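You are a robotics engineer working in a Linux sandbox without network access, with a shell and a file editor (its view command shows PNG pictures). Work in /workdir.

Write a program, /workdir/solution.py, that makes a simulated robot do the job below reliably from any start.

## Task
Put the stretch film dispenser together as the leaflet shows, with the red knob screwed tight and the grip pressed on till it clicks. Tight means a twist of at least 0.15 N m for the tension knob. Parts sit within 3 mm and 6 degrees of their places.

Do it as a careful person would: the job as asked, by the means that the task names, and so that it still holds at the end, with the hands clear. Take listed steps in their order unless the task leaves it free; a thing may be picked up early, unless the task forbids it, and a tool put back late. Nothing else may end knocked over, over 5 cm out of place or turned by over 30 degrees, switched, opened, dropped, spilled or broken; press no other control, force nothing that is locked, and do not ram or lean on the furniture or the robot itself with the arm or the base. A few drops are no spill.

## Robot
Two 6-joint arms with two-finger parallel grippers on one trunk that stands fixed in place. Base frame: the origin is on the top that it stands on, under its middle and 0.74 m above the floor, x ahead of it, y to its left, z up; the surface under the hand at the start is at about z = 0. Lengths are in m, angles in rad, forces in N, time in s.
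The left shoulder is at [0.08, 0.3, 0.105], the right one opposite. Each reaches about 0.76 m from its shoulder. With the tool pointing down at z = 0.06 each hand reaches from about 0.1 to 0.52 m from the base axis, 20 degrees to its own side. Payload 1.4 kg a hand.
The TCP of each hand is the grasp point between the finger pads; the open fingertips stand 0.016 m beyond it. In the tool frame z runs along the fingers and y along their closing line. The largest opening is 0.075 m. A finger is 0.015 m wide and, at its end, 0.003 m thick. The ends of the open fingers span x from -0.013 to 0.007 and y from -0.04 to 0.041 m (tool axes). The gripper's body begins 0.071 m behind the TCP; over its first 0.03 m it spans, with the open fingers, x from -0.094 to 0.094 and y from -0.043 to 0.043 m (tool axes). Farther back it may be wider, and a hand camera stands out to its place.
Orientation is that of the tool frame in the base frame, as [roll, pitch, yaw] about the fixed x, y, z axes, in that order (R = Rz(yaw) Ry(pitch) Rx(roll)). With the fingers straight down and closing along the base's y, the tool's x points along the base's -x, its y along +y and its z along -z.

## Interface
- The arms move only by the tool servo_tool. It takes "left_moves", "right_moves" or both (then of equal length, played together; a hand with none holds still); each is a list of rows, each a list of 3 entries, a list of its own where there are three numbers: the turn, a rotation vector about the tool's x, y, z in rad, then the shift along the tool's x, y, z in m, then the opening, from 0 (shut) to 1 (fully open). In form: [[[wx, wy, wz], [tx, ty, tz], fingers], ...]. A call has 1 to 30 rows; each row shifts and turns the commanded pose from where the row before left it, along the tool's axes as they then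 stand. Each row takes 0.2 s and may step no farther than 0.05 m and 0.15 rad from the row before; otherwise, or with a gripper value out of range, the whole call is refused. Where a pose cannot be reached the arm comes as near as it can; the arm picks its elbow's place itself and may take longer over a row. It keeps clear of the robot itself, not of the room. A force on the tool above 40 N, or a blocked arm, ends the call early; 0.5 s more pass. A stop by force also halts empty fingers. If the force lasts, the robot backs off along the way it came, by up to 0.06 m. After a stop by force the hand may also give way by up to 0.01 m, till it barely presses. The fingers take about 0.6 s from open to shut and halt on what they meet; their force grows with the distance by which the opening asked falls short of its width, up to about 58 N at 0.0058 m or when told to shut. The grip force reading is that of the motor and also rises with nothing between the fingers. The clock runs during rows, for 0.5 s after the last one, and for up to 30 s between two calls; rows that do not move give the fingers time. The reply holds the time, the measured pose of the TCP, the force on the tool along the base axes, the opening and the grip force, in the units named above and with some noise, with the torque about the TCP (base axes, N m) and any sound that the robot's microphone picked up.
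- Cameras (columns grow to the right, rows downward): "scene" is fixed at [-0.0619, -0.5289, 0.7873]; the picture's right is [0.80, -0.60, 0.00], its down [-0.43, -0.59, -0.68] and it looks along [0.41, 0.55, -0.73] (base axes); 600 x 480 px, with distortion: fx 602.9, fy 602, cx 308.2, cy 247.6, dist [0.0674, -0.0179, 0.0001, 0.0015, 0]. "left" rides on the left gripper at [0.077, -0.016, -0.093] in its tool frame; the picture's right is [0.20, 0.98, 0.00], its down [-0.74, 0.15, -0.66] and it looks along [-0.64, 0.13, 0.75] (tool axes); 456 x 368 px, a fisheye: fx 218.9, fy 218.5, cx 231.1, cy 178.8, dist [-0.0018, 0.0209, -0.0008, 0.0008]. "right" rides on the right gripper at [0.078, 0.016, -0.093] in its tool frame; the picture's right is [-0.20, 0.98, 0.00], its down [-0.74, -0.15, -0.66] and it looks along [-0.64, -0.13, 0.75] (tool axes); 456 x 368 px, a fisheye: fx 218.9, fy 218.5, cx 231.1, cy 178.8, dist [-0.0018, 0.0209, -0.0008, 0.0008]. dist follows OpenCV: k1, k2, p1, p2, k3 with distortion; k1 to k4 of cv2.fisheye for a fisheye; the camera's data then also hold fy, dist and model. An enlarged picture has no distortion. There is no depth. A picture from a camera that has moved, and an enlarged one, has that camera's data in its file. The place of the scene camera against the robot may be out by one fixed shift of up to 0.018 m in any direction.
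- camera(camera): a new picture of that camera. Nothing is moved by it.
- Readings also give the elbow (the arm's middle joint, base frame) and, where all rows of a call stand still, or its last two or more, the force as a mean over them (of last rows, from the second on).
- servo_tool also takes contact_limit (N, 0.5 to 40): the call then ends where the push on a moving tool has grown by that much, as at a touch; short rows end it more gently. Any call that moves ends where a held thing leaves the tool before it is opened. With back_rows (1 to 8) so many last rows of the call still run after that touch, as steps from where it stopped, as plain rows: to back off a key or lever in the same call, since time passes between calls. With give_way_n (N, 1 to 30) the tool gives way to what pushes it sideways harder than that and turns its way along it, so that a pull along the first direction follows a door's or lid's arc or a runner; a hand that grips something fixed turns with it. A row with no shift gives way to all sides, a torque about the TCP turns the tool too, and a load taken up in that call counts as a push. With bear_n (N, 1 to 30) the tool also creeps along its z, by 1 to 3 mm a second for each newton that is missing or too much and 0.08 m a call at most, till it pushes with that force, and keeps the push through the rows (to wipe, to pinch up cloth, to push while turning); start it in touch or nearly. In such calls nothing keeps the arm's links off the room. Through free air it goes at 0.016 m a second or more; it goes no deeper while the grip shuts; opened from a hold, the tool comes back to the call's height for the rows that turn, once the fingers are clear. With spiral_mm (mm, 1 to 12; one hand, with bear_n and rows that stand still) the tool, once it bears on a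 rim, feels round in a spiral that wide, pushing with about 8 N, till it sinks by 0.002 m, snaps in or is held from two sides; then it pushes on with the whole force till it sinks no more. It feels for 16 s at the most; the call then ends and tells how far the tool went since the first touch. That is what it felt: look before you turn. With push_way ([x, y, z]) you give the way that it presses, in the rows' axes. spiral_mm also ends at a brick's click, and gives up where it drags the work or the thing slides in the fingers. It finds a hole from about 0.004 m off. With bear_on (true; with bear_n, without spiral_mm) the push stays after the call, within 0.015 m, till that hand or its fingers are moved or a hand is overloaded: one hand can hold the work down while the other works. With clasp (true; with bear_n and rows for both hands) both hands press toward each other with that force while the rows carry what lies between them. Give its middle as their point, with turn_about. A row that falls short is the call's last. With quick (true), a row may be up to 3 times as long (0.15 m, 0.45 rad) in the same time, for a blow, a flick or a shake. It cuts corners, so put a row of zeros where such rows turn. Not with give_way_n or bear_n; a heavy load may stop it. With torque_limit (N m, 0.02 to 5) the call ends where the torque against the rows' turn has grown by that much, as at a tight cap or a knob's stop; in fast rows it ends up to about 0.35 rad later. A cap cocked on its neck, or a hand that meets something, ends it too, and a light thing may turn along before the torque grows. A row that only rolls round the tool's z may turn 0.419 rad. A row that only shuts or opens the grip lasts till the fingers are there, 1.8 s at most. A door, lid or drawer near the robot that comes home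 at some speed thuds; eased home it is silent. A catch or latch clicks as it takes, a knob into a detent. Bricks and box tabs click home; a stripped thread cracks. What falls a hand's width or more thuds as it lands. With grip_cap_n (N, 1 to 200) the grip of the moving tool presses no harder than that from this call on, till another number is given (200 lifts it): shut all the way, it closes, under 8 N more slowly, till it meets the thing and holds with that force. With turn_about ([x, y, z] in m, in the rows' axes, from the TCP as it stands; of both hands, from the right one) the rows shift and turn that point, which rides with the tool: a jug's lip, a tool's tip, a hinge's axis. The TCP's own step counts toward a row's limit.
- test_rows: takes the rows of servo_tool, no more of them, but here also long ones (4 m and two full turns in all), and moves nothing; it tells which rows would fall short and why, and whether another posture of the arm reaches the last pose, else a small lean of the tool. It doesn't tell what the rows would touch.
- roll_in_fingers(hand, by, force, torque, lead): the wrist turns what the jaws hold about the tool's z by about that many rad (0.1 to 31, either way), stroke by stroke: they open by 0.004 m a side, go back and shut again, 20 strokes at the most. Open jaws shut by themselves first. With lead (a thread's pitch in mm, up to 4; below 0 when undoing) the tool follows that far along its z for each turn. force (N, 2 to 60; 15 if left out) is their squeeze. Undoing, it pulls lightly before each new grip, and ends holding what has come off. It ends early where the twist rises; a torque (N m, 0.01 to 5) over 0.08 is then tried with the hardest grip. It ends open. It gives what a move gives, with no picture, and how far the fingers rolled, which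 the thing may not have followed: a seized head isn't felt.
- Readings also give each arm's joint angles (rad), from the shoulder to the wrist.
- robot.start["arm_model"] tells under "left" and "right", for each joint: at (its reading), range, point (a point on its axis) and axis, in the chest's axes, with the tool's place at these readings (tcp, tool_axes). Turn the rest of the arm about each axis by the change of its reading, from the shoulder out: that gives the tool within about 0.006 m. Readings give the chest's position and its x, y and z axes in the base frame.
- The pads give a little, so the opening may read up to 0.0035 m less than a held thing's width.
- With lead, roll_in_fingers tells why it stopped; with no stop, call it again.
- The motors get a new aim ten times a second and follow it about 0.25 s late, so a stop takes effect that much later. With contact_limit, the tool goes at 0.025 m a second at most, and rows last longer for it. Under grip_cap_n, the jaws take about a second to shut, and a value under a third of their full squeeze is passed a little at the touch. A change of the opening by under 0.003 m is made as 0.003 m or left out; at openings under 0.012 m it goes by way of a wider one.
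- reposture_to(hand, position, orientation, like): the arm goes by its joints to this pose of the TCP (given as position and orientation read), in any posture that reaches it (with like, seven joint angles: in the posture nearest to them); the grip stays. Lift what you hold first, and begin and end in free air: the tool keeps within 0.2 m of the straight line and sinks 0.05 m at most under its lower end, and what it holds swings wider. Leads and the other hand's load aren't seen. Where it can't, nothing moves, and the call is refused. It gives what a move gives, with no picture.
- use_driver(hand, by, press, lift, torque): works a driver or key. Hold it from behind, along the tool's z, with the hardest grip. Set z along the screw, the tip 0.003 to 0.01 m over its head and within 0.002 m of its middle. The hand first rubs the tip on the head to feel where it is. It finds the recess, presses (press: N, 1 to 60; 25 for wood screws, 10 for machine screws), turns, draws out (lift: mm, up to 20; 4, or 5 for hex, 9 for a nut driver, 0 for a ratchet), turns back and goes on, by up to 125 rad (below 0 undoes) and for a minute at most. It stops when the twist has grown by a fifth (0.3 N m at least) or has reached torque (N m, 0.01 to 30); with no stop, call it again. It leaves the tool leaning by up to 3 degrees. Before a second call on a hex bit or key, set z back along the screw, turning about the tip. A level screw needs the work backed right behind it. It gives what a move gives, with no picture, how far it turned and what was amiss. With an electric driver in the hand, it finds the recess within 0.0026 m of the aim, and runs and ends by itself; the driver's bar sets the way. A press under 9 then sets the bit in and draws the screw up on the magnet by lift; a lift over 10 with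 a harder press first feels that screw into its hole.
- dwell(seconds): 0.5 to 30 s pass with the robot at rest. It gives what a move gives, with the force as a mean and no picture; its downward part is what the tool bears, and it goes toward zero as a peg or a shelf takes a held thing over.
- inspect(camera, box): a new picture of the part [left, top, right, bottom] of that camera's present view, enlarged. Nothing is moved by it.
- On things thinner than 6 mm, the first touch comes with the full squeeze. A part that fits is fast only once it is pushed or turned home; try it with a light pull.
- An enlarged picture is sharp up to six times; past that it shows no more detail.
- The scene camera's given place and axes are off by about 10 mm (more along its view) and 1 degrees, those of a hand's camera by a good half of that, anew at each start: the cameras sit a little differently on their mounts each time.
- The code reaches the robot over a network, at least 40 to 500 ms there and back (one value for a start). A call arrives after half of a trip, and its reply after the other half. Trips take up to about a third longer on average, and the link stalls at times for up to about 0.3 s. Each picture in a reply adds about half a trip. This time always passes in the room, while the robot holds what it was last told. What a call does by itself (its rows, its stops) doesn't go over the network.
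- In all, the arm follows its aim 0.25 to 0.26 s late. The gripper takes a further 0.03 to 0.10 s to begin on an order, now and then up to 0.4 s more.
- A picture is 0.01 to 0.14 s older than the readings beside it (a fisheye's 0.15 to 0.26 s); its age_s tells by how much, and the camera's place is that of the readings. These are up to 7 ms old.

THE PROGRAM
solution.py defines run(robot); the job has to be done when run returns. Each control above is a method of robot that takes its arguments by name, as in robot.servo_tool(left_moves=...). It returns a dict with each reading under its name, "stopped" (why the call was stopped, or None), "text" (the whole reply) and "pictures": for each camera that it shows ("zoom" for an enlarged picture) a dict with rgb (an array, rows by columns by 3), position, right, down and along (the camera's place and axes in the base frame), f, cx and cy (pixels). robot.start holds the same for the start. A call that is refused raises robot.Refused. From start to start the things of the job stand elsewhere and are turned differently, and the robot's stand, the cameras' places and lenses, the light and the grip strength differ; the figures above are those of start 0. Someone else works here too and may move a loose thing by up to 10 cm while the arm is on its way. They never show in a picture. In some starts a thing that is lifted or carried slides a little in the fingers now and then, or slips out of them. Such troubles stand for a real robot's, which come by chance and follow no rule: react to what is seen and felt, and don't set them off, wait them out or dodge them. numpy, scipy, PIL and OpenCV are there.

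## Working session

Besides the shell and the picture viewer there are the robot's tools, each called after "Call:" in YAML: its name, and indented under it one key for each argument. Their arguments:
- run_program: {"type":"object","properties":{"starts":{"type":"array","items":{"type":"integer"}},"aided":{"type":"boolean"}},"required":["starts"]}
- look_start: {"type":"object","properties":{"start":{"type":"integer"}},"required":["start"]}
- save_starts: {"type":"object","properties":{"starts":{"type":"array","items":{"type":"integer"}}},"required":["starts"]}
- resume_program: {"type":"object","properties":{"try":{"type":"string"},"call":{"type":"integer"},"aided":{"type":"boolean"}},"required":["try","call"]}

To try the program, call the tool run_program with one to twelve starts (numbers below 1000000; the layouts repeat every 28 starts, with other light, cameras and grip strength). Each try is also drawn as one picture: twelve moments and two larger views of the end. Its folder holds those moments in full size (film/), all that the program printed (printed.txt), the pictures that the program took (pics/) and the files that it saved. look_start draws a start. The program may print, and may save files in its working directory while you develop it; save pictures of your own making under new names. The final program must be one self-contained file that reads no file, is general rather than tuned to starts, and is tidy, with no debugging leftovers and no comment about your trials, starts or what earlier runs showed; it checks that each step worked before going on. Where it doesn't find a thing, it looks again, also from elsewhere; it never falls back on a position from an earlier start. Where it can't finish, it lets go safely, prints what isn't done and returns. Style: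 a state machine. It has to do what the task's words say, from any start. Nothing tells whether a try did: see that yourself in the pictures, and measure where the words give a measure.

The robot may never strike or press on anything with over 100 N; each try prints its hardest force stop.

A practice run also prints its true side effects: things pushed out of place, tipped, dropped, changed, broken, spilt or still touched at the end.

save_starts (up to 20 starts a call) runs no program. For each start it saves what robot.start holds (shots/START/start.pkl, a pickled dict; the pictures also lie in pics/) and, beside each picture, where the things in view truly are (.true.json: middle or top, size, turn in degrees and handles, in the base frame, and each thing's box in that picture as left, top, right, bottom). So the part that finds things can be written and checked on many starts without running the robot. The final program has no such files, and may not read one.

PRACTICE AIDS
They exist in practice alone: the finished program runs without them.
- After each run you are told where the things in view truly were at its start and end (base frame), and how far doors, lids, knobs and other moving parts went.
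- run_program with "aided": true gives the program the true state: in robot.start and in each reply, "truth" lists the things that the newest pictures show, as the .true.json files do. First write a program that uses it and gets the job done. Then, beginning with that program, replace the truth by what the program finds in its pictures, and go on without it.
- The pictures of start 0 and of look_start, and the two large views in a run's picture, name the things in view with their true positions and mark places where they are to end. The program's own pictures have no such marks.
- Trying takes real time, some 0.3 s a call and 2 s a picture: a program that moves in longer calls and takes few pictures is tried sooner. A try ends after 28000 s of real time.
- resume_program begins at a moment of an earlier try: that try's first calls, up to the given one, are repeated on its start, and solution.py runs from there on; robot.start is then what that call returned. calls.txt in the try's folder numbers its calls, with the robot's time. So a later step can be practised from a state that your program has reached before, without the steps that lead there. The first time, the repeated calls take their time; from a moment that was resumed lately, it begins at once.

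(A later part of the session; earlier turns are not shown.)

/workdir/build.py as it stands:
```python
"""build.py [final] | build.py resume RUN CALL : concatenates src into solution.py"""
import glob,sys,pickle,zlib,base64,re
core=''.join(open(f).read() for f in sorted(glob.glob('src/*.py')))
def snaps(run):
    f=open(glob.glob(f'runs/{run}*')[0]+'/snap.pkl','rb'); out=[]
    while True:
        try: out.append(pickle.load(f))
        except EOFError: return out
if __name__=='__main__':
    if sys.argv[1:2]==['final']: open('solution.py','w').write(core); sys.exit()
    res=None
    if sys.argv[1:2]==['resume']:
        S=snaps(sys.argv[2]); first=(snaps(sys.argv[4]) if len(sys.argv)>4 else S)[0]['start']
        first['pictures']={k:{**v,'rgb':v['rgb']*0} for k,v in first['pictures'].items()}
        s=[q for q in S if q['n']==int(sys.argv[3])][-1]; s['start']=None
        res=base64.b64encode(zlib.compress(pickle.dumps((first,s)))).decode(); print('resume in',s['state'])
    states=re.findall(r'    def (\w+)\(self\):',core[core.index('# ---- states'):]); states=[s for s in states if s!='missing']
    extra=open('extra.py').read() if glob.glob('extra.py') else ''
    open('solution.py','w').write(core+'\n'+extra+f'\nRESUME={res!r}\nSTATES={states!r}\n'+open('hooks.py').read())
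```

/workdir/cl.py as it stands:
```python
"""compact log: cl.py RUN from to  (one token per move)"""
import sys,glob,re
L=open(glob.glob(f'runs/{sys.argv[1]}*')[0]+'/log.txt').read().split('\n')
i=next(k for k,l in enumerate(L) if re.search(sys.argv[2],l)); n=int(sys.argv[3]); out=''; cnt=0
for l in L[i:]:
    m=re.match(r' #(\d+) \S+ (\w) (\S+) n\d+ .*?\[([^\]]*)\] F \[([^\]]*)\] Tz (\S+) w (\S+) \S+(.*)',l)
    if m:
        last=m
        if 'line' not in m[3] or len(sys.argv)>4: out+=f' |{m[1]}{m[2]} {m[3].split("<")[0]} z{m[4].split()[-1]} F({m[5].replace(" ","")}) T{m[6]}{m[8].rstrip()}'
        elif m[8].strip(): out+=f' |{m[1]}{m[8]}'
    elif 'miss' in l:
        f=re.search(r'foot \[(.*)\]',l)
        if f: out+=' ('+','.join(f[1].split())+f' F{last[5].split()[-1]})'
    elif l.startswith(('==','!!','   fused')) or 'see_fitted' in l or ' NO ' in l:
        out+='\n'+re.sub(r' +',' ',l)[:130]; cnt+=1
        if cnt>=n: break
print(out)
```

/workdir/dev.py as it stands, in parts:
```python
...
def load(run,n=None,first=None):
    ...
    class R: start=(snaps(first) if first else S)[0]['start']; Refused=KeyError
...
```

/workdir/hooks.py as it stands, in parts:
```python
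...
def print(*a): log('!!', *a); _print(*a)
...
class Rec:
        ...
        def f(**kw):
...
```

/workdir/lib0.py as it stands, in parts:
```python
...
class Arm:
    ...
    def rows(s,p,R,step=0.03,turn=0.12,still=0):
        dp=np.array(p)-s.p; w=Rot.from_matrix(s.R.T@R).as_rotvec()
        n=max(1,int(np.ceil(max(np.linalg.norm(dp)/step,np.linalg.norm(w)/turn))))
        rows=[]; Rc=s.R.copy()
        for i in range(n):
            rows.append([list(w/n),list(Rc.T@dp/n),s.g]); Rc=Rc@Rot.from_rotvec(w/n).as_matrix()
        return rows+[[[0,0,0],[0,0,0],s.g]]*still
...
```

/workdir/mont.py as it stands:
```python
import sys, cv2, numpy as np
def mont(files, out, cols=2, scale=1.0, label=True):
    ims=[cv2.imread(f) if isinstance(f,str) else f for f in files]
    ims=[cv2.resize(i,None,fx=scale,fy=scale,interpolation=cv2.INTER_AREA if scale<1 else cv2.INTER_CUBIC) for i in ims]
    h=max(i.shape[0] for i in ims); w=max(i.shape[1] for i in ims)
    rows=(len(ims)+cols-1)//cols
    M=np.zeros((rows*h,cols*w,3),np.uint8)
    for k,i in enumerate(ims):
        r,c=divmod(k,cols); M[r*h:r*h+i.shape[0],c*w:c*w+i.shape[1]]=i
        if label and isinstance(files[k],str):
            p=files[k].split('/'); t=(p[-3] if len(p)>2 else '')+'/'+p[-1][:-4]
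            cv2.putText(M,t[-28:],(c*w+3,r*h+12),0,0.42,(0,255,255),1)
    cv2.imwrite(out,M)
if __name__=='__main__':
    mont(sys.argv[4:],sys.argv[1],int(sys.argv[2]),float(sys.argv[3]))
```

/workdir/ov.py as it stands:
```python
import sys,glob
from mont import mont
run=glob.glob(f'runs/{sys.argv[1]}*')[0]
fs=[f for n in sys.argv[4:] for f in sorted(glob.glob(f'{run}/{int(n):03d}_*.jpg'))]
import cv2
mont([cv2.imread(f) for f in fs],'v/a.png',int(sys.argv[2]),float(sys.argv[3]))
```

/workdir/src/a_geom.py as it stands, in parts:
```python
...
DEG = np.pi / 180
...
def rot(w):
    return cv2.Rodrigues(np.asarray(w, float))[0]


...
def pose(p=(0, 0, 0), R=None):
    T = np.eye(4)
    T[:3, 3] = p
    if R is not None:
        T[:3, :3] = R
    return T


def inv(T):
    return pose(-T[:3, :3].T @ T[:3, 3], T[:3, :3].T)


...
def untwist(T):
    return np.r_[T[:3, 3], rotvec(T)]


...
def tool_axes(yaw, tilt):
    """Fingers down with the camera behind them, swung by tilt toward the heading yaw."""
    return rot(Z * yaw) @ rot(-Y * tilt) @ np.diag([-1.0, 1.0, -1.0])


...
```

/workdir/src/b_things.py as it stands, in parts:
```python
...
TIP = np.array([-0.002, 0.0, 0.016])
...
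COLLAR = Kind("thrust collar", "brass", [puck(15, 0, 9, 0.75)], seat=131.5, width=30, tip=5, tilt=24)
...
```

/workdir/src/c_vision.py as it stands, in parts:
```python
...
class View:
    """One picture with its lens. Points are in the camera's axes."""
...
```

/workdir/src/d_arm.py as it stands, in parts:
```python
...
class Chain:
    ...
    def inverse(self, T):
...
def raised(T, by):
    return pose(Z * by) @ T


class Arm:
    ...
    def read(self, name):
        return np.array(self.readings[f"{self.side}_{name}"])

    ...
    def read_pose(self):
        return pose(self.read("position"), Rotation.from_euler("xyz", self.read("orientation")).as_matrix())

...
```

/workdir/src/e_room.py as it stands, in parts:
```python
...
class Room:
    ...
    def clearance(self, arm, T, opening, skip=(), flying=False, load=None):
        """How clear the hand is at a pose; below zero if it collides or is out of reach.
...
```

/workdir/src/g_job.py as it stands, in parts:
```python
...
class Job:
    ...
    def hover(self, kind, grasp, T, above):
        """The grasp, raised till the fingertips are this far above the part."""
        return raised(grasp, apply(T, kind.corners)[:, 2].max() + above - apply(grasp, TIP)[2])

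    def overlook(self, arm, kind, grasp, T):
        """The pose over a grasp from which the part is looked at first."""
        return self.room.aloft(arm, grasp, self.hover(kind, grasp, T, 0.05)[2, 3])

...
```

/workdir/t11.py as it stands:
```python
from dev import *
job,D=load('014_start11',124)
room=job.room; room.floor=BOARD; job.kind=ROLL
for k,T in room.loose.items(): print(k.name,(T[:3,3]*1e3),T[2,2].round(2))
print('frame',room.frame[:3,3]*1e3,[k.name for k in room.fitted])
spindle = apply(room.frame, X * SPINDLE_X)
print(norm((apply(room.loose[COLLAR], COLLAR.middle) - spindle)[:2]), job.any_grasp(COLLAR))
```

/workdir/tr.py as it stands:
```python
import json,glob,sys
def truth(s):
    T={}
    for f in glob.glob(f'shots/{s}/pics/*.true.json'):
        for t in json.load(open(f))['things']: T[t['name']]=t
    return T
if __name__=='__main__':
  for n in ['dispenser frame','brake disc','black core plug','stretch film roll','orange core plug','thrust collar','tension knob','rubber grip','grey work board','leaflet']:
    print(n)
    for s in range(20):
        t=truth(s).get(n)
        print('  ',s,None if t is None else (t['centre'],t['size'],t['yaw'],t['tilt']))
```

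```bash
cd /workdir && cat >> t11.py <<'E'
kind=COLLAR; T=room.loose[kind]
for arm in job.arms:
    bearing=arm.bearing(T[:3,3]); print(arm.side,np.degrees(bearing))
    for tilt in (2,12,20,24,30,36,44):
        row=[]
        for turn in range(-108,109,12):
            spun=pose(T[:3,3],rot(Z*(bearing+turn*DEG))); R=tool_axes(0,tilt*DEG); g=spun@pose(Z*kind.tip-R@TIP,R)
            poses=[g,raised(g,.035),job.hover(kind,g,T,.008)]
            c=min(room.clearance(arm,U,kind.opening,[kind]) for U in poses)
            o=job.overlook(arm,kind,g,T)
            row.append('    x   ' if c<-.5 else f'{c*1e3:3.0f}/{"x" if o is None else round(room.clearance(arm,o,kind.opening,[kind])*1e3):<4}')
        print(f'{tilt:2d}',''.join(row))
E
python3 t11.py | tail -16; python3 - <<'E'
from tr import truth
for s in range(20):
    T=truth(s); f=T['dispenser frame']['centre']
    print(s,f[:2],{k.split()[0][:3]+k.split()[-1][:1]:[round((a-b)*1e3) for a,b in zip(v['centre'][:2],f[:2])] for k,v in T.items() if k in ('brake disc','black core plug','stretch film roll','orange core plug','thrust collar','tension knob','rubber grip')})
E
```

```text
left -28.87276993709556
 2  -5/-5   -1/-2   -1/5    -1/12   -1/17      x       x       x       x       x       x       x       x       x   -12/-2   -9/-2   -1/9    -1/20   -1/21  
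12     x    -2/-2   -2/4    -3/17   -3/21   -3/22   -3/21   -3/17   -3/20    1/13   -0/0    -5/-5   -5/-5   -5/-5   -5/-5   -3/4    -3/9    -3/15      x   
20     x       x    -3/3    -4/17   -4/21   -4/22   -4/20   -4/15   -4/12    0/11   -0/0    -5/-5   -5/-5   -5/-5   -5/-5   -4/4    -4/4       x       x   
24     x       x    -4/2    -4/16   -4/21   -4/22   -4/20   -4/15   -4/9    -0/5    -2/0    -5/-5   -5/-5   -5/-5   -5/-5   -4/4    -4/-2      x       x   
30     x       x    -5/3    -4/17   -4/22   -3/22   -3/21   -3/15   -3/6    -0/2    -5/-3   -5/-5   -5/-5   -5/-5   -5/-5   -5/-5   -3/-2      x       x   
36     x       x   -11/8    -3/16   -3/11   -3/11   -2/11   -2/15   -2/7    -2/2    -5/-5   -5/-5   -5/-5   -5/-5   -5/-5   -5/-5   -2/-2      x       x   
44     x       x   -19/0    -4/9    -5/-5   -4/-3   -4/-2   -4/15   -4/6    -5/-5   -5/-5   -5/-5   -5/-5   -5/-5   -5/-5   -5/-5   -4/-2      x       x   
right 43.76654548113171
 2     x       x       x       x       x       x       x       x       x       x       x       x       x       x       x       x       x       x       x   
12     x       x       x       x       x       x       x       x       x       x       x       x       x       x       x       x       x       x       x   
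20     x       x       x       x       x       x       x       x       x       x       x       x       x       x       x       x       x       x       x   
24     x       x       x       x       x       x       x    -5/-5   -5/-5   -4/5    -4/7    -4/7       x       x       x       x       x       x       x   
30     x       x       x       x       x    -5/-5   -5/-5   -5/-5   -5/-5   -5/-5   -3/6    -3/9    -4/17   -4/21      x       x       x       x       x   
36     x       x       x       x    -5/-5   -5/-5   -5/-5   -5/-5   -5/-5   -5/-5   -2/0    -2/9    -3/17   -3/21   -3/16      x       x       x       x   
44     x       x       x       x    -5/-5   -5/-5   -5/-5   -5/-5   -5/-5   -5/-5   -4/0    -4/9    -4/17   -4/21   -3/18      x       x       x       x   
0 [0.325, 0.115] {'brad': [103, -103], 'blap': [0, 235], 'strr': [95, 188], 'orap': [135, -465], 'thrc': [-27, -79], 'tenk': [86, -297], 'rubg': [36, -440]}
1 [0.325, 0.115] {'brad': [123, 92], 'blap': [56, 315], 'strr': [100, 205], 'orap': [134, -342], 'thrc': [136, -137], 'tenk': [-30, -395], 'rubg': [120, -608]}
2 [0.325, 0.115] {'brad': [-20, 135], 'blap': [0, 235], 'strr': [82, 209], 'orap': [104, -428], 'thrc': [119, -90], 'tenk': [12, -471], 'rubg': [-3, -305]}
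3 [0.325, 0.115] {'brad': [52, 81], 'blap': [45, 301], 'strr': [79, 193], 'orap': [130, -310], 'thrc': [59, -94], 'tenk': [-25, -345], 'rubg': [57, -371]}
4 [0.325, 0.115] {'brad': [80, -80], 'blap': [0, 235], 'strr': [118, 201], 'orap': [124, -297], 'thrc': [14, -101], 'tenk': [95, -446], 'rubg': [-13, -406]}
5 [0.325, 0.115] {'brad': [118, -164], 'blap': [44, 277], 'strr': [115, 173], 'orap': [96, -400], 'thrc': [30, -97], 'tenk': [128, -321], 'rubg': [-25, -443]}
6 [0.325, 0.165] {'brad': [128, 40], 'blap': [48, 260], 'strr': [117, 170], 'orap': [108, -484], 'thrc': [79, -155], 'tenk': [143, -315], 'rubg': [77, -326]}
7 [0.325, 0.065] {'brad': [-20, 135], 'blap': [100, 288], 'strr': [77, 182], 'orap': [56, -477], 'thrc': [131, -243], 'tenk': [70, -319], 'rubg': [69, -399]}
8 [0.325, 0.215] {'brad': [88, -141], 'blap': [63, 278], 'strr': [44, 200], 'orap': [121, -312], 'thrc': [125, -237], 'tenk': [68, -480], 'rubg': [-22, -468]}
9 [0.325, 0.115] {'brad': [112, -144], 'blap': [0, 235], 'strr': [85, 296], 'orap': [97, -467], 'thrc': [43, -98], 'tenk': [-35, -374], 'rubg': [41, -323]}
10 [0.325, 0.115] {'brad': [108, 88], 'blap': [73, 285], 'strr': [94, 191], 'orap': [-22, -371], 'thrc': [106, -215], 'tenk': [34, -476], 'rubg': [117, -431]}
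11 [0.325, 0.065] {'brad': [-20, 135], 'blap': [72, 306], 'strr': [90, 203], 'orap': [128, -338], 'thrc': [123, 10], 'tenk': [38, -310], 'rubg': [78, -432]}
12 [0.325, 0.115] {'brad': [134, -103], 'blap': [0, 235], 'strr': [114, 188], 'orap': [-1, -324], 'thrc': [17, -111], 'tenk': [-11, -464], 'rubg': [113, -491]}
13 [0.325, 0.215] {'brad': [80, -119], 'blap': [0, 235], 'strr': [116, 189], 'orap': [3, -364], 'thrc': [-3, -204], 'tenk': [91, -485], 'rubg': [72, -415]}
14 [0.325, 0.115] {'brad': [-20, 135], 'blap': [0, 235], 'strr': [85, 228], 'orap': [109, -380], 'thrc': [-29, -80], 'tenk': [-27, -441], 'rubg': [21, -367]}
15 [0.325, 0.115] {'brad': [94, 87], 'blap': [56, 306], 'strr': [90, 160], 'orap': [32, -385], 'thrc': [-5, -112], 'tenk': [65, -473], 'rubg': [132, -371]}
16 [0.325, 0.065] {'brad': [57, 99], 'blap': [0, 235], 'strr': [82, 234], 'orap': [49, -479], 'thrc': [143, 21], 'tenk': [101, -292], 'rubg': [3, -368]}
17 [0.325, 0.115] {'brad': [135, 16], 'blap': [90, 252], 'strr': [112, 166], 'orap': [121, -464], 'thrc': [138, -164], 'tenk': [47, -295], 'rubg': [36, -450]}
18 [0.325, 0.115] {'brad': [129, 13], 'blap': [65, 277], 'strr': [96, 178], 'orap': [121, -301], 'thrc': [101, -73], 'tenk': [44, -294], 'rubg': [60, -439]}
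19 [0.325, 0.115] {'brad': [-20, 135], 'blap': [63, 256], 'strr': [90, 160], 'orap': [46, -293], 'thrc': [108, -137], 'tenk': [-32, -338], 'rubg': [78, -484]}
```

```bash
cd /workdir && cat > fric.py <<'E'
from dev import *
import sys
def track(run,side):
    job,D=load(run,0); arm=getattr(job,side); ch=arm.chain
    cmd=arm.read_pose.copy(); cmd[:3,:3]=tool_axes(0,0); cmd[:3,3]=[.4,.3*arm.outward,.12]
    out=[]
    for n in sorted(D):
        d=D[n]
        if d['call']=='servo_tool' and side+'_moves' in d['kw']:
            qs=[]
            for w,t,g in d['kw'][side+'_moves']: cmd=cmd@pose(t,rot(w)); qs.append(ch.inverse(cmd))
            arm.readings.update(d['r']); q=ch.inverse(arm.read_pose)
            out.append(dict(n=n,qs=qs,q=q,cmd=cmd.copy(),read=arm.read_pose,stop=d['r']['stopped'],F=arm.read('wrist_force'),text=d['r']['text'],qr=arm.read('joint angles')[[0,1,3,4,5,6]]))
    return job,arm,out
if __name__=='__main__':
    job,arm,out=track(sys.argv[1],sys.argv[2]); prev=None
    np.set_printoptions(precision=0,suppress=True,linewidth=200,formatter={'float':lambda x:f'{x:5.0f}'})
    for o in out:
        if prev is not None and int(sys.argv[3])<=o['n']<=int(sys.argv[4]): print(o['n'],'dcmd',(o['qs'][-1]-prev['qs'][-1])*1e3,'dq',(o['q']-prev['q'])*1e3,'lag',(o['qs'][-1]-o['q'])*1e3,o['stop'] or '')
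        prev=o
E
python3 fric.py 014_start0 right 0 60; python3 fric.py 014_start0 right 395 450
```

```text
4 dcmd [    2  -114  -132    49     4    -0] dq [    1  -105  -139    48     5     1] lag [   -7   -45    36   -32     7    -4] 
7 dcmd [ -469  -391   283    37   -31   -22] dq [ -448  -392   277    39    -6   -15] lag [  -28   -44    43   -34   -18   -11] 
27 dcmd [ 1609   614  -364  -159   368   604] dq [ 1571   587  -371  -149   310   592] lag [   10   -17    50   -44    40     1] 
29 dcmd [ -473    58    -3   -53  -946 -1635] dq [ -464    59    17   -71  -931 -1625] lag [    2   -19    30   -26    25    -9] 
31 dcmd [  314  -634   627  -376   611   958] dq [  294  -625   610  -362   590   955] lag [   22   -28    47   -40    47    -6] 
33 dcmd [  -65   530  -590   289  -140  -285] dq [  -51   518  -578   278  -128  -287] lag [    8   -15    35   -28    35    -4] 
35 dcmd [  366  -202   399  -257   668   958] dq [  362  -205   394  -246   657   963] lag [   12   -12    40   -40    45   -10] 
37 dcmd [ -559    65  -110    52 -1003 -1311] dq [ -549    64   -92    35  -977 -1305] lag [    2   -10    22   -23    20   -15] 
39 dcmd [-1145  -414    13   452   473   686] dq [-1131  -374    -3   462   491   665] lag [  -13   -50    38   -32     1     6] 
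396 dcmd [  198   317   291  -121    23  1728] dq [  181   287   318  -122    11  1720] lag [   -8   -23    31   -38    -2     2] 
398 dcmd [  -13   -74   124   -43    -2   -14] dq [   -4   -69   126   -41    -1    -4] lag [  -17   -28    28   -40    -2    -8] 
400 dcmd [   -7    28   134  -170     4    -5] dq [  -13    14   138  -168     1   -13] lag [  -11   -14    24   -42     1    -0] 
402 dcmd [    7    54    97  -143     4     9] dq [    7    51    99  -142     4     5] lag [  -11   -11    22   -44     2     4] 
403 dcmd [    0     2    11   -14     0     4] dq [   -1     3    11   -13    -0     1] lag [   -9   -11    21   -45     2     8] 
404 dcmd [    0     0     0     0     0     0] dq [    2     0     6    -0     2     9] lag [  -11   -11    15   -45    -0    -2] 
405 dcmd [    0   -55   -93   148     0     0] dq [   -2   -39   -92   140     2     1] lag [  -10   -27    14   -36    -2    -2] 
407 dcmd [  766  -188   -74  -785   -15  -994] dq [  749  -189   -96  -759   -40  -980] lag [    7   -25    36   -62    23   -16] 
408 dcmd [  616   151   359 -1046    -3  -763] dq [  617   110   371 -1043    12  -738] lag [    6    16    23   -65     8   -41] 
410 dcmd [   -1    46    34   -95     1     8] dq [    4    44    32   -90     1     1] lag [    1    18    25   -71     8   -34] 
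415 dcmd [    5   -41    -9    77     8     1] dq [    1   -35     0    75     3     3] lag [    5    12    17   -69    12   -36] 
420 dcmd [    3    -7   -15    15     3    -2] dq [    1    -1   -16     9    -1     0] lag [    7     7    18   -63    16   -39] 
421 dcmd [    1     6     9   -14     3    -2] dq [    1     0     1    -9     1    -0] lag [    8    13    26   -68    18   -40] 
422 dcmd [   -0    17    17   -25     2    -2] dq [    6    10    18   -25    12    -3] lag [    1    19    25   -67     8   -40] 
423 dcmd [   -6    16     9   -18   -10     1] dq [   -5    14     9   -23    -7     1] lag [    1    21    25   -63     5   -39] 
424 dcmd [   -0    12     9   -15    -3     0] dq [    1    10     9   -32    -2    -0] lag [   -1    24    26   -46     5   -39] 
425 dcmd [   -2    10     8     2    -0     1] dq [   -0     3     5    -2     5    -6] lag [   -3    30    29   -43    -1   -32] 
426 dcmd [    2   -40   -34    74     2    -0] dq [   -5   -20   -20    68    -4     0] lag [    4    10    15   -37     5   -32] 
427 dcmd [    5   -32   -30    47    -1     6] dq [    5   -23   -37    74    -1     3] lag [    4     2    21   -63     5   -29] 
432 dcmd [   21    12    22   -79    79     4] dq [   19    -1    18   -73    68    11] lag [    6    14    25   -69    16   -37] 
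433 dcmd [    1    21    13   -23    12    -6] dq [    3    17    14   -23    11    -2] lag [    3    19    24   -69    17   -42] 
434 dcmd [   -2    13     9   -18     1    -5] dq [   -0    11     9   -12     6    -2] lag [    2    21    24   -75    13   -44] 
435 dcmd [   -1    13     9   -25    -5    -3] dq [    1    17     9   -34     1    -5] lag [   -1    17    24   -67     7   -41] 
436 dcmd [   -3     6    10   -11    -5     3] dq [   -3     2    11   -21     1     1] lag [   -0    21    23   -57     1   -40] 
437 dcmd [    0    12     6    -5    -6     2] dq [    1     3     6   -14    -3     1] lag [   -1    30    22   -48    -2   -39] 
438 dcmd [    2   -41   -33    74     2    -0] dq [   -1   -13   -23    81    -3     1] lag [    2     3    12   -55     3   -40] 
439 dcmd [    3   -38   -30    40     1    -0] dq [    2   -41   -32    39    -2    -3] lag [    3     5    14   -54     7   -37] 
444 dcmd [   10     3     5    13    36     7] dq [    4    -2    -2    25    21     8] lag [    9    10    21   -66    21   -38] 
445 dcmd [    6    15    16   -30    13    -0] dq [    7     8    18   -36    13    -1] lag [    8    18    19   -60    21   -38] 
446 dcmd [   -1    16     8   -12     0     1] dq [    6    12     5    -5    15     3] lag [    1    22    22   -67     7   -40] 
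447 dcmd [   -7    14    12   -26   -15    -2] dq [   -5    15    15   -31   -12    -2] lag [   -1    21    19   -61     4   -40] 
448 dcmd [   -2     9     7   -15    -2    -0] dq [    1     5     6   -18     3    -1] lag [   -4    25    20   -58    -1   -40] 
449 dcmd [   -3    12     8   -12    -5     0] dq [   -2    14     7   -11    -8    -1] lag [   -4    22    20   -59     3   -39] 
450 dcmd [   -3    55    29   -86     0     1] dq [   -4    49    27   -66    -2     1] lag [   -3    28    23   -78     5   -40] 
```

```bash
cd /workdir && cat > creep.py <<'E'
from dev import *
import sys
job,D=load(sys.argv[1],0); side=sys.argv[2]; arm=getattr(job,side); ch=arm.chain
np.set_printoptions(precision=1,suppress=True,linewidth=200,formatter={'float':lambda x:f'{x:6.1f}'})
prev=None
for n in range(int(sys.argv[3]),int(sys.argv[4])):
    d=D[n]; r=d['r']
    if side+'_position' in r:
        arm.readings.update(r); T=arm.read_pose
    elif d['kw'].get('camera')==side:
        T=View(list(r['pictures'].values())[0]).given@inv(arm.given_mount)
    else: continue
    q=ch.inverse(T)
    if prev is not None: print(n,d['call'][:5],[k for k in d['kw']][0][:5],r.get('clock'),(q-prev)*1e3,T[:3,3]*1e3)
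    prev=q
E
python3 creep.py 014_start0 right 405 452; python3 cl.py 014_start0 "== thread rubber" 16
```

```text
406 inspe camer None [   2.0    0.5   -1.9    4.1    0.6    1.8] [ 340.4 -328.2   62.3]
407 servo right 795.4 [ 747.3 -189.9  -93.8 -763.6  -40.8 -981.9] [ 411.4  -69.3  230.2]
408 servo right 800.3 [ 617.1  109.6  371.4 -1042.6   11.8 -738.2] [ 262.2  120.2  234.1]
409 servo left_ 805.5 [  -1.1   -0.0   -0.2    1.4   -3.1    0.4] [ 262.2  120.2  233.9]
410 servo right 806.8 [   4.9   44.4   31.8  -91.0    4.6    0.9] [ 262.0  123.4  221.4]
411 inspe camer None [  -2.6    0.2   -4.0    3.1   -1.0    3.6] [ 263.1  123.5  222.4]
412 inspe camer None [   0.0    0.0   -0.0    0.1    0.0   -0.0] [ 263.1  123.5  222.4]
415 servo right 810.5 [   3.8  -35.3    4.3   71.3    4.1   -0.7] [ 259.4  118.2  218.8]
416 inspe camer None [  -2.9    3.4   -4.6   -0.6   -3.2    3.2] [ 260.5  118.9  219.6]
417 inspe camer None [  -0.0   -0.0    0.1   -0.1   -0.0    0.0] [ 260.5  118.9  219.6]
420 servo right 814.4 [   3.5   -4.4  -11.7    9.9    2.7   -3.1] [ 259.9  120.2  224.6]
421 servo right 815.5 [   0.8    0.0    0.9   -8.7    0.7   -0.1] [ 259.7  120.4  226.3]
422 servo right 817.0 [   6.0    9.8   18.0  -24.8   12.0   -2.5] [ 258.7  119.9  219.6]
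423 servo right 818.4 [  -5.3   13.6    9.4  -23.0   -7.3    0.6] [ 260.1  120.0  214.8]
424 servo right 819.6 [   1.5    9.7    9.0  -31.8   -1.8   -0.4] [ 259.4  120.8  214.1]
425 servo right 820.9 [  -0.4    3.4    4.6   -1.7    5.4   -6.4] [ 260.5  119.9  210.9]
426 servo right 822.2 [  -4.5  -19.9  -20.3   68.1   -3.8    0.2] [ 261.5  118.6  212.5]
427 servo right 823.8 [   4.6  -22.9  -37.1   73.6   -1.0    3.1] [ 259.6  120.3  222.1]
428 inspe camer None [  -3.2    1.0   -4.6    2.5   -3.9    3.7] [ 260.5  120.7  223.2]
429 inspe camer None [  -0.0   -0.0    0.1   -0.2    0.0    0.0] [ 260.5  120.6  223.2]
432 servo right 827.2 [  22.7   -1.8   22.3  -74.9   71.7    7.6] [ 260.7  118.6  231.7]
433 servo right 828.7 [   2.8   16.8   13.8  -23.2   10.9   -1.5] [ 261.4  118.8  223.4]
434 servo right 829.8 [  -0.3   10.6    9.4  -11.8    5.7   -2.4] [ 262.5  118.3  217.2]
435 servo right 830.9 [   1.2   16.8    9.1  -33.9    0.8   -5.2] [ 262.8  119.5  213.8]
436 servo right 832.0 [  -2.9    1.8   10.7  -20.7    1.0    1.0] [ 263.7  117.9  213.1]
437 servo right 833.3 [   1.1    2.6    6.3  -14.4   -2.9    0.8] [ 262.6  118.0  212.6]
438 servo right 834.8 [  -1.1  -13.1  -22.8   81.1   -3.2    0.5] [ 262.7  118.3  209.2]
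439 servo right 836.5 [   2.0  -40.5  -31.9   39.2   -1.8   -2.6] [ 261.3  117.9  232.5]
440 inspe camer None [  -3.0    1.2   -5.8    0.3   -5.7    4.1] [ 262.0  118.7  234.6]
441 inspe camer None [  -0.5   -0.2    0.3   -0.2   -0.6    0.1] [ 262.0  118.6  234.6]
444 servo right 840.3 [   7.9   -2.6    3.7   25.2   27.5    3.4] [ 262.0  116.7  227.9]
445 servo right 841.6 [   6.6    7.7   18.4  -36.5   13.4   -0.6] [ 260.9  116.2  224.7]
446 servo right 842.9 [   6.2   12.0    5.0   -5.1   14.5    2.6] [ 260.6  117.0  218.3]
447 servo right 844.0 [  -5.1   14.7   15.2  -31.1  -12.2   -1.9] [ 261.1  117.1  212.3]
448 servo right 845.1 [   0.8    5.1    5.9  -17.6    2.7   -0.6] [ 261.2  117.1  211.6]
449 servo right 846.4 [  -2.1   13.9    7.0  -11.3   -7.9   -0.7] [ 261.2  117.9  205.0]
450 servo right 848.0 [  -4.1   49.3   26.6  -66.0   -1.9    1.4] [ 263.3  118.9  187.1]
451 servo right 849.3 [   4.0   44.4   34.4 -112.2    4.3   -1.3] [ 262.3  119.3  179.4]

== thread rubber grip right call 406 cpu 59 |407r travel z230.2 F(-1.7,-1.3,-1.2) T0.0 |408r travel z234.1 F(0.2,-0.8,-0.3) T0.04 |409l travel z214.9 F(-0.1,0.5,0.0) T0.03 (-56.2,1.3,123.7 F1.0)
412_see_frame NO 0.43 n187 {'dark': 0.0, 'orange': 0.28, 'brass': 0.42, 'green': 0.41, 'red': 0.43, 'steel': 0.51} right shift at 
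 fused [-52.4 5.5 119.6] [-0.8 -1.4] middle [-53.1 4.2 174.6] truly [-55. 6. 173.] 2 (-56.7,-2.3,116.7 F-2.5)
417_see_frame NO 0.59 n308 {'dark': 0.92, 'blue': 1.0, 'orange': 0.39, 'brass': 0.29, 'green': 0.5, 'red': 0.43, 'steel': 0.77} ri
 fused [-56.6 -2.1 112.8] [0.3 0.3] middle [-56.3 -1.8 167.8] truly [-58. 0. 167.] 1 (-55.7,0.7,118.5 F-3.1) (-55.5,1.5,120.3 F-0.9) (-56.5,0.5,113.7 F-0.3) (-55.3,0.5,108.9 F0.3) (-55.5,2.2,108.3 F3.9) (-54.2,0.5,105.2 F-1.0) (-54.3,-2.7,106.5 F-1.1) (-56.7,-1.6,115.9 F-1.5)
 fused [-60.5 -1.4 114.9] [0.7 2.4] middle [-59.8 1. 169.8] truly [-58. 1. 170.] 2 (-57.7,1.4,124.8 F-1.2) (-57.2,0.8,116.6 F-0.5) (-56.2,-0.5,110.4 F0.0) (-55.4,1.1,107.2 F-0.3) (-54.3,0.1,106.6 F0.2) (-55.3,0.6,106.1 F2.0) (-56.6,-2.4,102.3 F-2.8) (-56.7,0.1,125.6 F0.8)
 fused [-56. 1.8 126.5] [-0.8 -1.1] middle [-56.8 0.7 181.5] truly [-56. 1. 182.] 1 (-56.1,-0.9,121.7 F-0.5) (-56.8,-0.9,118.7 F0.9) (-57.5,-1.1,112.3 F0.0) (-57.1,-1.1,106.4 F0.9) (-56.7,-0.6,105.8 F0.9) (-57.1,-0.7,99.2 F-1.4) (-55.6,-0.8,81.5 F1.0) (-55.7,1.7,74.4 F2.1) (-53.8,6.7,73.8 F3.7)
!! Setback: the rubber grip sticks on its rod
== recover rubber grip right call 452 cpu 65 (-56.6,-3.,74.2 F-2.1)
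== carry rubber grip right call 454 cpu 65
== thread rubber grip right call 454 cpu 65 |455l travel z265.4 F(-0.4,-1.9,-0.2) T-0.01 |456r travel z261.5 F(-0.6,0.3,-1.1) T-0.02 |457l travel z216. F(0.2,0.0,1.7) T0.05 (-55.7,1.,127.5 F0.9)
 fused [-52.5 8.9 128.5] [-0.7 -1.8] middle [-53.2 7.2 183.5] truly [-52. 8. 183.] 2 (-56.4,1.3,119.1 F0.4)
 fused [-57. 2.1 119.4] [0.2 0.3] middle [-56.8 2.4 174.4] truly [-55. 2. 174.] 1 (-56.6,-0.8,118.8 F0.0) (-56.6,-0.1,118.7 F1.7) (-55.,-0.2,110.6 F-0.1) (-55.4,-0.1,107.2 F0.1) (-55.7,0.8,106.8 F0.3) (-55.2,2.3,106.9 F-1.3) (-57.8,0.2,105.8 F-1.7) (-55.4,-1.,120.6 F-0.5)
 fused [-55.9 -2.2 121. ] [0.4 0.7] middle [-55.5 -1.5 176. ] truly [-54. -2. 176.] 1 (-55.9,0.2,125.7 F-0.5) (-55.8,0.9,115.6 F0.0) (-56.3,-0.5,111.4 F0.1) (-56.1,0.3,107.1 F0.6) (-55.5,0.2,107.1 F0.1) (-54.3,3.2,106.7 F-0.8) (-56.1,0.,106.6 F-1.9) (-57.4,-0.5,120.7 F-1.4)
 fused [-57.5 -3.1 120.8] [1. 2.3] middle [-56.5 -0.9 175.8] truly [-55. -1. 175.] 2 (-55.6,0.3,126.7 F-0.6) (-56.6,-2.2,113.5 F-0.2) (-57.8,-1.6,110.1 F0.6) (-56.6,-0.8,108.4 F-0.2) (-55.8,-0.3,105.3 F1.1) (-56.8,0.4,104.2 F0.5) (-57.1,-2.7,103.2 F-1.9) (-56.1,-1.3,126.3 F-1.5)
 fused [-55.8 1.8 124.7] [-0.8 -2.2] middle [-56.6 -0.3 179.7] truly [-55. 0. 180.] 3
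```

```bash
cd /workdir && grep -n "rubber grip" runs/014_start0/log.txt | grep "see_loose\|see_load" | cut -c1-170 | head -12; python3 ov.py 014_start0 4 0.8 397 399 411 412 413 414 416 417 418 419 441 443
```

```text
63:045_see_loose NO 0.11 n20  left rubber grip [171.7 487.2  30.2] shift [14.9 -3.4 -0.1] up -0.0 tilt [-1.1 57.3] err [-190.3  867.2   -0.1] ttilt 91
64:046_see_loose NO 0.01 n2  left rubber grip [400.7 -17.7  29.6] shift [-21.   15.4  -0.7] up -0.0 tilt [-47.   32.8] err [ -5.4 338.7  -0.8] ttilt 91
65:047_see_loose NO 0.20 n36  left rubber grip [339.7 368.5  30.9] shift [68.8 42.1  0.6] up -0.0 tilt [-50.8 -26.6] err [-70.  668.    0.6] ttilt 91
71:054_see_loose NO 0.02 n3  left rubber grip [339.9 443.5  30.3] shift [ 2.5 -0.6 -0. ] up -0.0 tilt [-42.2 -38.8] err [-61.5 731.2  -0.1] ttilt 91
72:055_see_loose ok 0.97 n155  left rubber grip [ 386.6 -284.1   28.8] shift [49.7 75.5 -1.5] up -0.0 tilt [-23.4 -52.3] err [ 3.1 -9.3 -1.3] ttilt 91
610:397_see_loose ok 1.00 n181  right rubber grip [ 351.2 -273.4   20.2] shift [-22.5   1.7 -10.6] up -0.0 tilt [-22.1 -52.8] err [-21.   -3.1  -9.4] ttilt 91
614:399_see_loose ok 1.00 n198  right rubber grip [ 351.2 -273.7   20.4] shift [-0.  -0.3  0.2] up -0.0 tilt [-22.3 -52.8] err [-21.2  -3.4  -9. ] ttilt 91
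617:401_see_loose ok 1.00 n197  right rubber grip [ 350.3 -273.1   21. ] shift [-0.9  0.6  0.7] up -0.0 tilt [-22.3 -52.8] err [-22.1  -2.8  -8.3] ttilt 91
625:406_see_load ok 0.96 n152  right rubber grip held [61.6 -0.4  0.1] axis [-88.1  -0.1] err [-22.2  -1.8  -5.7] ttilt 91
633:411_see_load ok 1.00 n159  right rubber grip held [63.4 -0.4  3.9] axis [-89.9  -0. ] err [ 0.2 -2.2  4.9] ttilt 2
640:416_see_load ok 0.99 n160  right rubber grip held [67.2 -0.4  4. ] axis [-89.7  -0.1] err [ 0.1 -1.5  4.1] ttilt 1
661:428_see_load ok 0.94 n151  right rubber grip held [67.2 -0.3  1.9] axis [-88.9  -0.2] err [-0.3 -1.8  4.6] ttilt 2
```

View /workdir/v/a.png

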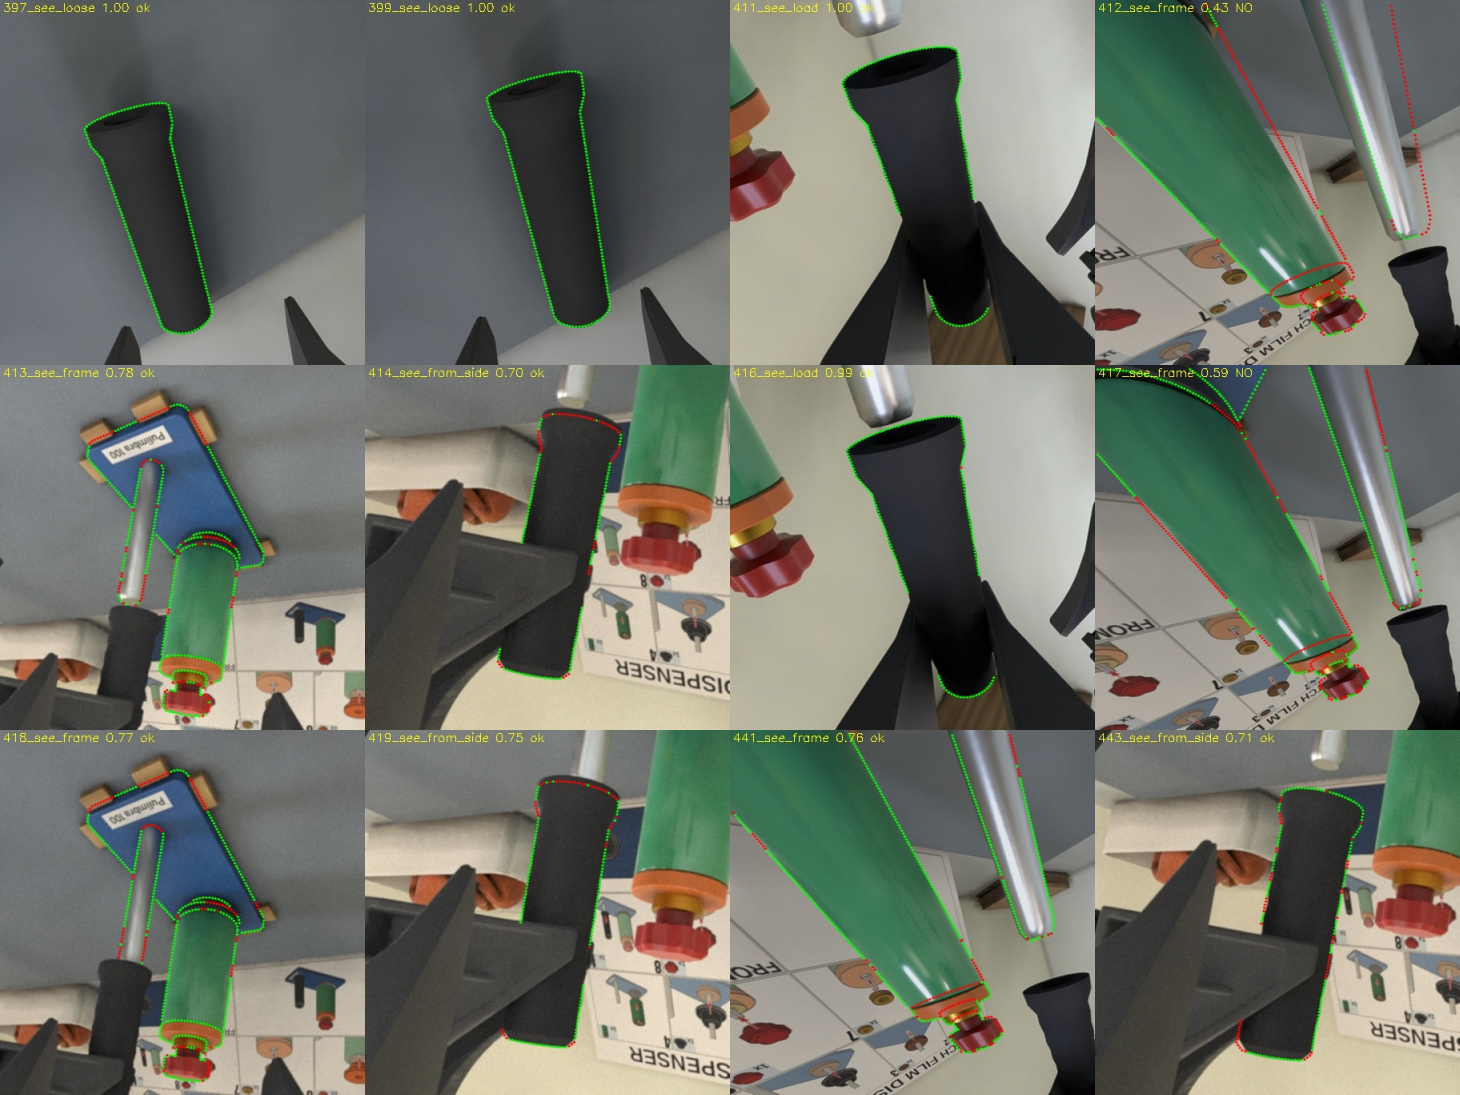

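```bash
cd /workdir && cat > creep2.py <<'E'
from dev import *
import sys
np.set_printoptions(precision=2,suppress=True,linewidth=200,formatter={'float':lambda x:f'{x:6.2f}'})
for run in sys.argv[1:]:
  job,D=load(run,0)
  for arm in job.arms:
    side=arm.side; rows={'same':[], 'other':[]}; last=None
    for n in sorted(D):
        d=D[n]; r=d['r']
        if side+'_position' in r: arm.readings.update(r); last=d
        elif d['kw'].get('camera')==side and last and n==last['n']+1:
            p=list(r['pictures'].values())[0]; axes=np.array([p['right'],p['down'],p['along']]).T
            G=pose(p['position'],Rotation.from_matrix(axes).as_matrix())
            e=untwist(inv(arm.read_pose)@G@inv(arm.given_mount))*1e3
            rows['same' if side+'_moves' in last['kw'] else 'other'].append(e)
    for k,v in rows.items():
        if v: print(run,side,k,len(v),'median',np.median(v,0),'sd',np.std(v,0))
print([k for k in D[411]['r']], D[411]['r']['text'])
E
python3 creep2.py 014_start0 014_start4 014_start11
```

```text
014_start0 left same 55 median [  0.47   0.14   0.09   0.03  -1.06  -0.17] sd [  0.33   0.29   0.26   1.12   0.89   0.77]
014_start0 right same 73 median [ -0.75  -0.71   0.84   0.38  -1.41   2.69] sd [  0.36   0.37   0.42   1.11   0.72   1.10]
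014_start0 right other 5 median [ -0.71  -0.58   0.23  -0.29  -1.20   1.44] sd [  0.12   0.13   0.15   0.98   0.44   0.48]
014_start4 left same 57 median [  0.07   0.19  -0.01  -0.08  -0.52  -0.41] sd [  0.23   0.37   0.20   0.99   0.84   0.80]
014_start4 left other 1 median [ -0.10   0.77  -0.12   0.14  -0.21   0.45] sd [  0.00   0.00   0.00   0.00   0.00   0.00]
014_start4 right same 23 median [ -0.47   0.15   0.29   0.43   0.60   0.25] sd [  0.23   0.23   0.40   0.98   0.80   0.92]
014_start4 right other 5 median [ -0.60   0.05   0.43   0.05   1.17   0.50] sd [  0.05   0.14   0.16   0.72   0.55   0.36]
014_start11 left same 27 median [  0.41  -0.14  -0.14   0.71   0.75  -0.60] sd [  0.22   0.17   0.22   0.76   0.80   0.65]
014_start11 right same 11 median [ -0.33   0.21  -0.06   0.29   0.09   1.42] sd [  0.33   0.33   0.20   0.80   0.97   0.73]
014_start11 right other 4 median [ -0.31   0.28  -0.17   0.46   0.38   1.67] sd [  0.25   0.11   0.11   0.75   0.71   0.19]Traceback (most recent call last):
  File "/workdir/creep2.py", line 18, in <module>
    print([k for k in D[411]['r']], D[411]['r']['text'])
                      ~^^^^^
KeyError: 411
```

```bash
cd /workdir && for r in 014_start0 014_start4 014_start11 014_start8; do echo $r; awk '/^== /{st=$2" "$3" "$4} /see_frame/ && st~/thread/ {printf "%s:%s:%s%s ", substr(st,8,3), $1+0, ($0~/ left /?"L":"R"), ($2=="ok"?$3:"NO"$3)} END{print ""}' runs/$r/log.txt; done; python3 cl.py 014_start4 "== thread rubber" 14; grep -n "^ #40[2-6]" runs/014_start0/log.txt | cut -c1-200
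```

```text
014_start0
bra:71:L0.88 bra:72:R0.89 bla:103:L0.95 bla:104:R0.89 str:135:L0.82 str:136:R0.86 str:150:L0.84 str:151:R0.89 ora:200:L0.76 ora:201:R0.81 thr:231:L0.84 thr:232:R0.84 ten:262:L0.74 ten:263:R0.81 rub:412:RNO0.43 rub:413:L0.78 rub:417:RNO0.59 rub:418:L0.77 rub:429:R0.64 rub:430:L0.78 rub:441:R0.76 rub:442:L0.78 rub:460:R0.79 rub:461:L0.76 rub:465:R0.74 rub:466:L0.75 rub:477:R0.73 rub:478:L0.75 rub:489:R0.73 rub:490:L0.76 rub:501:R0.69 rub:502:L0.77 rub:513:R0.71 rub:514:L0.77 rub:530:R0.75 rub:531:L0.78 rub:535:R0.71 rub:536:L0.75 rub:547:R0.71 rub:548:L0.76 rub:559:R0.70 rub:560:L0.75 rub:571:R0.73 rub:572:L0.75 rub:583:R0.70 rub:584:L0.77 rub:600:R0.74 rub:601:L0.77 rub:605:R0.74 rub:606:L0.74 rub:622:R0.70 rub:623:L0.77 rub:627:R0.68 rub:628:L0.77 rub:644:R0.77 rub:645:L0.77 rub:649:R0.74 rub:650:L0.77 rub:666:R0.76 rub:667:L0.78 rub:671:R0.71 rub:672:L0.75 rub:689:R0.76 rub:690:L0.78 rub:694:R0.67 rub:695:L0.78 rub:706:R0.74 rub:707:L0.76 rub:718:R0.67 rub:719:L0.79 rub:735:R0.72 rub:736:L0.75 rub:752:R0.68 rub:753:L0.77 rub:757:R0.67 rub:758:L0.77 rub:769:R0.66 rub:770:L0.77 rub:786:R0.73 rub:787:L0.78 rub:803:R0.70 rub:804:L0.79 rub:815:R0.72 rub:816:L0.77 rub:832:R0.72 rub:833:L0.80 rub:837:R0.66 rub:838:L0.77 rub:854:R0.71 rub:855:L0.77 rub:866:R0.68 rub:867:L0.79 rub:883:R0.71 rub:884:L0.77 rub:895:R0.73 rub:896:L0.77 rub:907:R0.71 rub:908:L0.75 
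014_start4
bra:84:L0.91 bra:85:R0.87 bla:117:L0.95 bla:118:R0.86 str:149:L0.87 str:150:R0.87 str:164:L0.86 str:165:R0.87 ora:195:L0.86 ora:196:R0.82 thr:227:L0.82 thr:228:R0.83 ten:275:L0.81 ten:276:R0.85 rub:425:R0.69 rub:426:L0.81 rub:437:R0.69 rub:438:L0.80 rub:454:R0.77 rub:455:L0.77 rub:459:R0.68 rub:460:L0.76 rub:471:R0.80 rub:472:L0.77 
014_start11
bra:72:L0.89 bra:73:R0.90 bla:107:L0.96 bla:108:R0.88 str:140:L0.79 str:141:R0.85 str:155:L0.88 str:156:R0.85 ora:204:L0.78 ora:205:R0.86 
014_start8
bra:76:L0.95 bra:77:R0.87 

== thread rubber grip right call 419 cpu 60 |420r travel z219. F(0.9,-0.3,-0.1) T0.02 |421r travel z201.4 F(-0.4,-0.3,1.5) T-0.04 |422l travel z203.6 F(1.5,2.0,1.3) T-0.01 (-56.1,-0.3,123.4 F0.9)
 fused [-55.4 0.6 120.2] [0.1 0.2] middle [-55.3 0.8 175.2] truly [-55. 2. 175.] 0 (-56.5,1.1,118.2 F0.8) (-56.2,0.6,116.7 F0.4) (-56.4,-0.8,110. F0.2) (-55.6,-0.4,107.2 F-0.6) (-55.6,0.9,105.1 F-2.1) (-55.3,1.5,104.2 F0.6) (-55.6,-2.,104. F-4.1) (-57.2,0.4,126.3 F-1.8)
 fused [-56.6 0.9 126.2] [-0.4 -1.1] middle [-57. -0.1 181.2] truly [-57. 1. 181.] 1 (-56.1,0.3,124.2 F-0.5) (-55.4,1.3,117.7 F0.9) (-55.2,-0.7,110.6 F1.0) (-56.1,0.5,105.8 F0.3) (-55.9,-0.5,103.5 F1.4) (-56.8,0.3,103.5 F0.5) (-52.9,6.,102.2 F2.1)
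!! Setback: the rubber grip sticks on its rod
== recover rubber grip right call 446 cpu 63 (-54.9,1.9,125.3 F-0.9)
== carry rubber grip right call 448 cpu 64
== thread rubber grip right call 448 cpu 64 |449l travel z259.6 F(0.1,-0.9,-1.1) T-0.03 |450r travel z205.5 F(-0.1,-0.5,-2.0) T0.03 |451l travel z209. F(-0.5,-2.2,-0.5) T0.07 (-55.8,0.7,130.8 F0.3)
 fused [-53.7 6.7 131.3] [-0.4 -0.8] middle [-54.1 6. 186.3] truly [-54. 7. 186.] 1 (-56.1,1.1,119. F-0.1)
 fused [-56.3 1. 119.1] [0.2 0.2] middle [-56. 1.1 174.1] truly [-56. 2. 174.] 0 (-57.1,0.4,118.7 F-1.3) (-56.,-0.5,117.8 F2.0) (-55.4,0.2,112.2 F-1.2) (-55.4,-0.6,105.6 F0.3) (-55.9,-0.2,104.4 F1.6) (-55.3,1.2,104.2 F-1.9) (-56.4,-1.1,103.3 F-2.9) (-56.1,-0.7,127.1 F-1.6)
 fused [-54. -0.8 127. ] [-0.7 -1.4] middle [-54.7 -2.1 182. ] truly [-55. -1. 182.] 1 (-55.3,0.3,123.2 F-0.3) (-54.8,0.4,115.8 F0.1) (-56.4,0.1,112.4 F0.0) (-56.7,0.8,107.4 F0.8) (-55.7,-0.5,102.7 F-0.5) (-55.8,0.5,102.5 F0.2) (-54.8,3.6,92.3 F-0.2) (-55.2,1.2,78. F0.2) (-56.1,0.4,61. F2.1) (-55.9,0.,45.2 F2.1) |484r open z108.3 F(0.1,0.0,2.2) T0.02
== check_seat rubber grip right call 485 cpu 68
487_see_fitted ok 0.90 n159 left rubber grip -1.4 [0.269, 0.115, 0.075] 0
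== choose rubber grip right call 487 cpu 68
== press rubber grip right call 487 cpu 68
618: #402 781.7s r line<line n5  [ 344.9 -328.8   35.9] F [-2.1, 0.0, -0.1] Tz 0.02 w 0.0533 0.0  
620: #403 782.8s r line<line n2  [ 344.1 -329.    32.5] F [0.1, 0.0, 0.6] Tz 0.01 w 0.0533 0.1  
622: #404 786.1s r shut<pick n3 {'grip_cap_n': 12} [ 342.4 -328.3   30.8] F [-0.8, 0.8, 0.5] Tz 0.0 w 0.0279 7.6  
623: #405 788.0s r line<line n6  [ 340.7 -328.7   62. ] F [0.5, 0.0, -1.2] Tz 0.02 w 0.0279 7.0  
```

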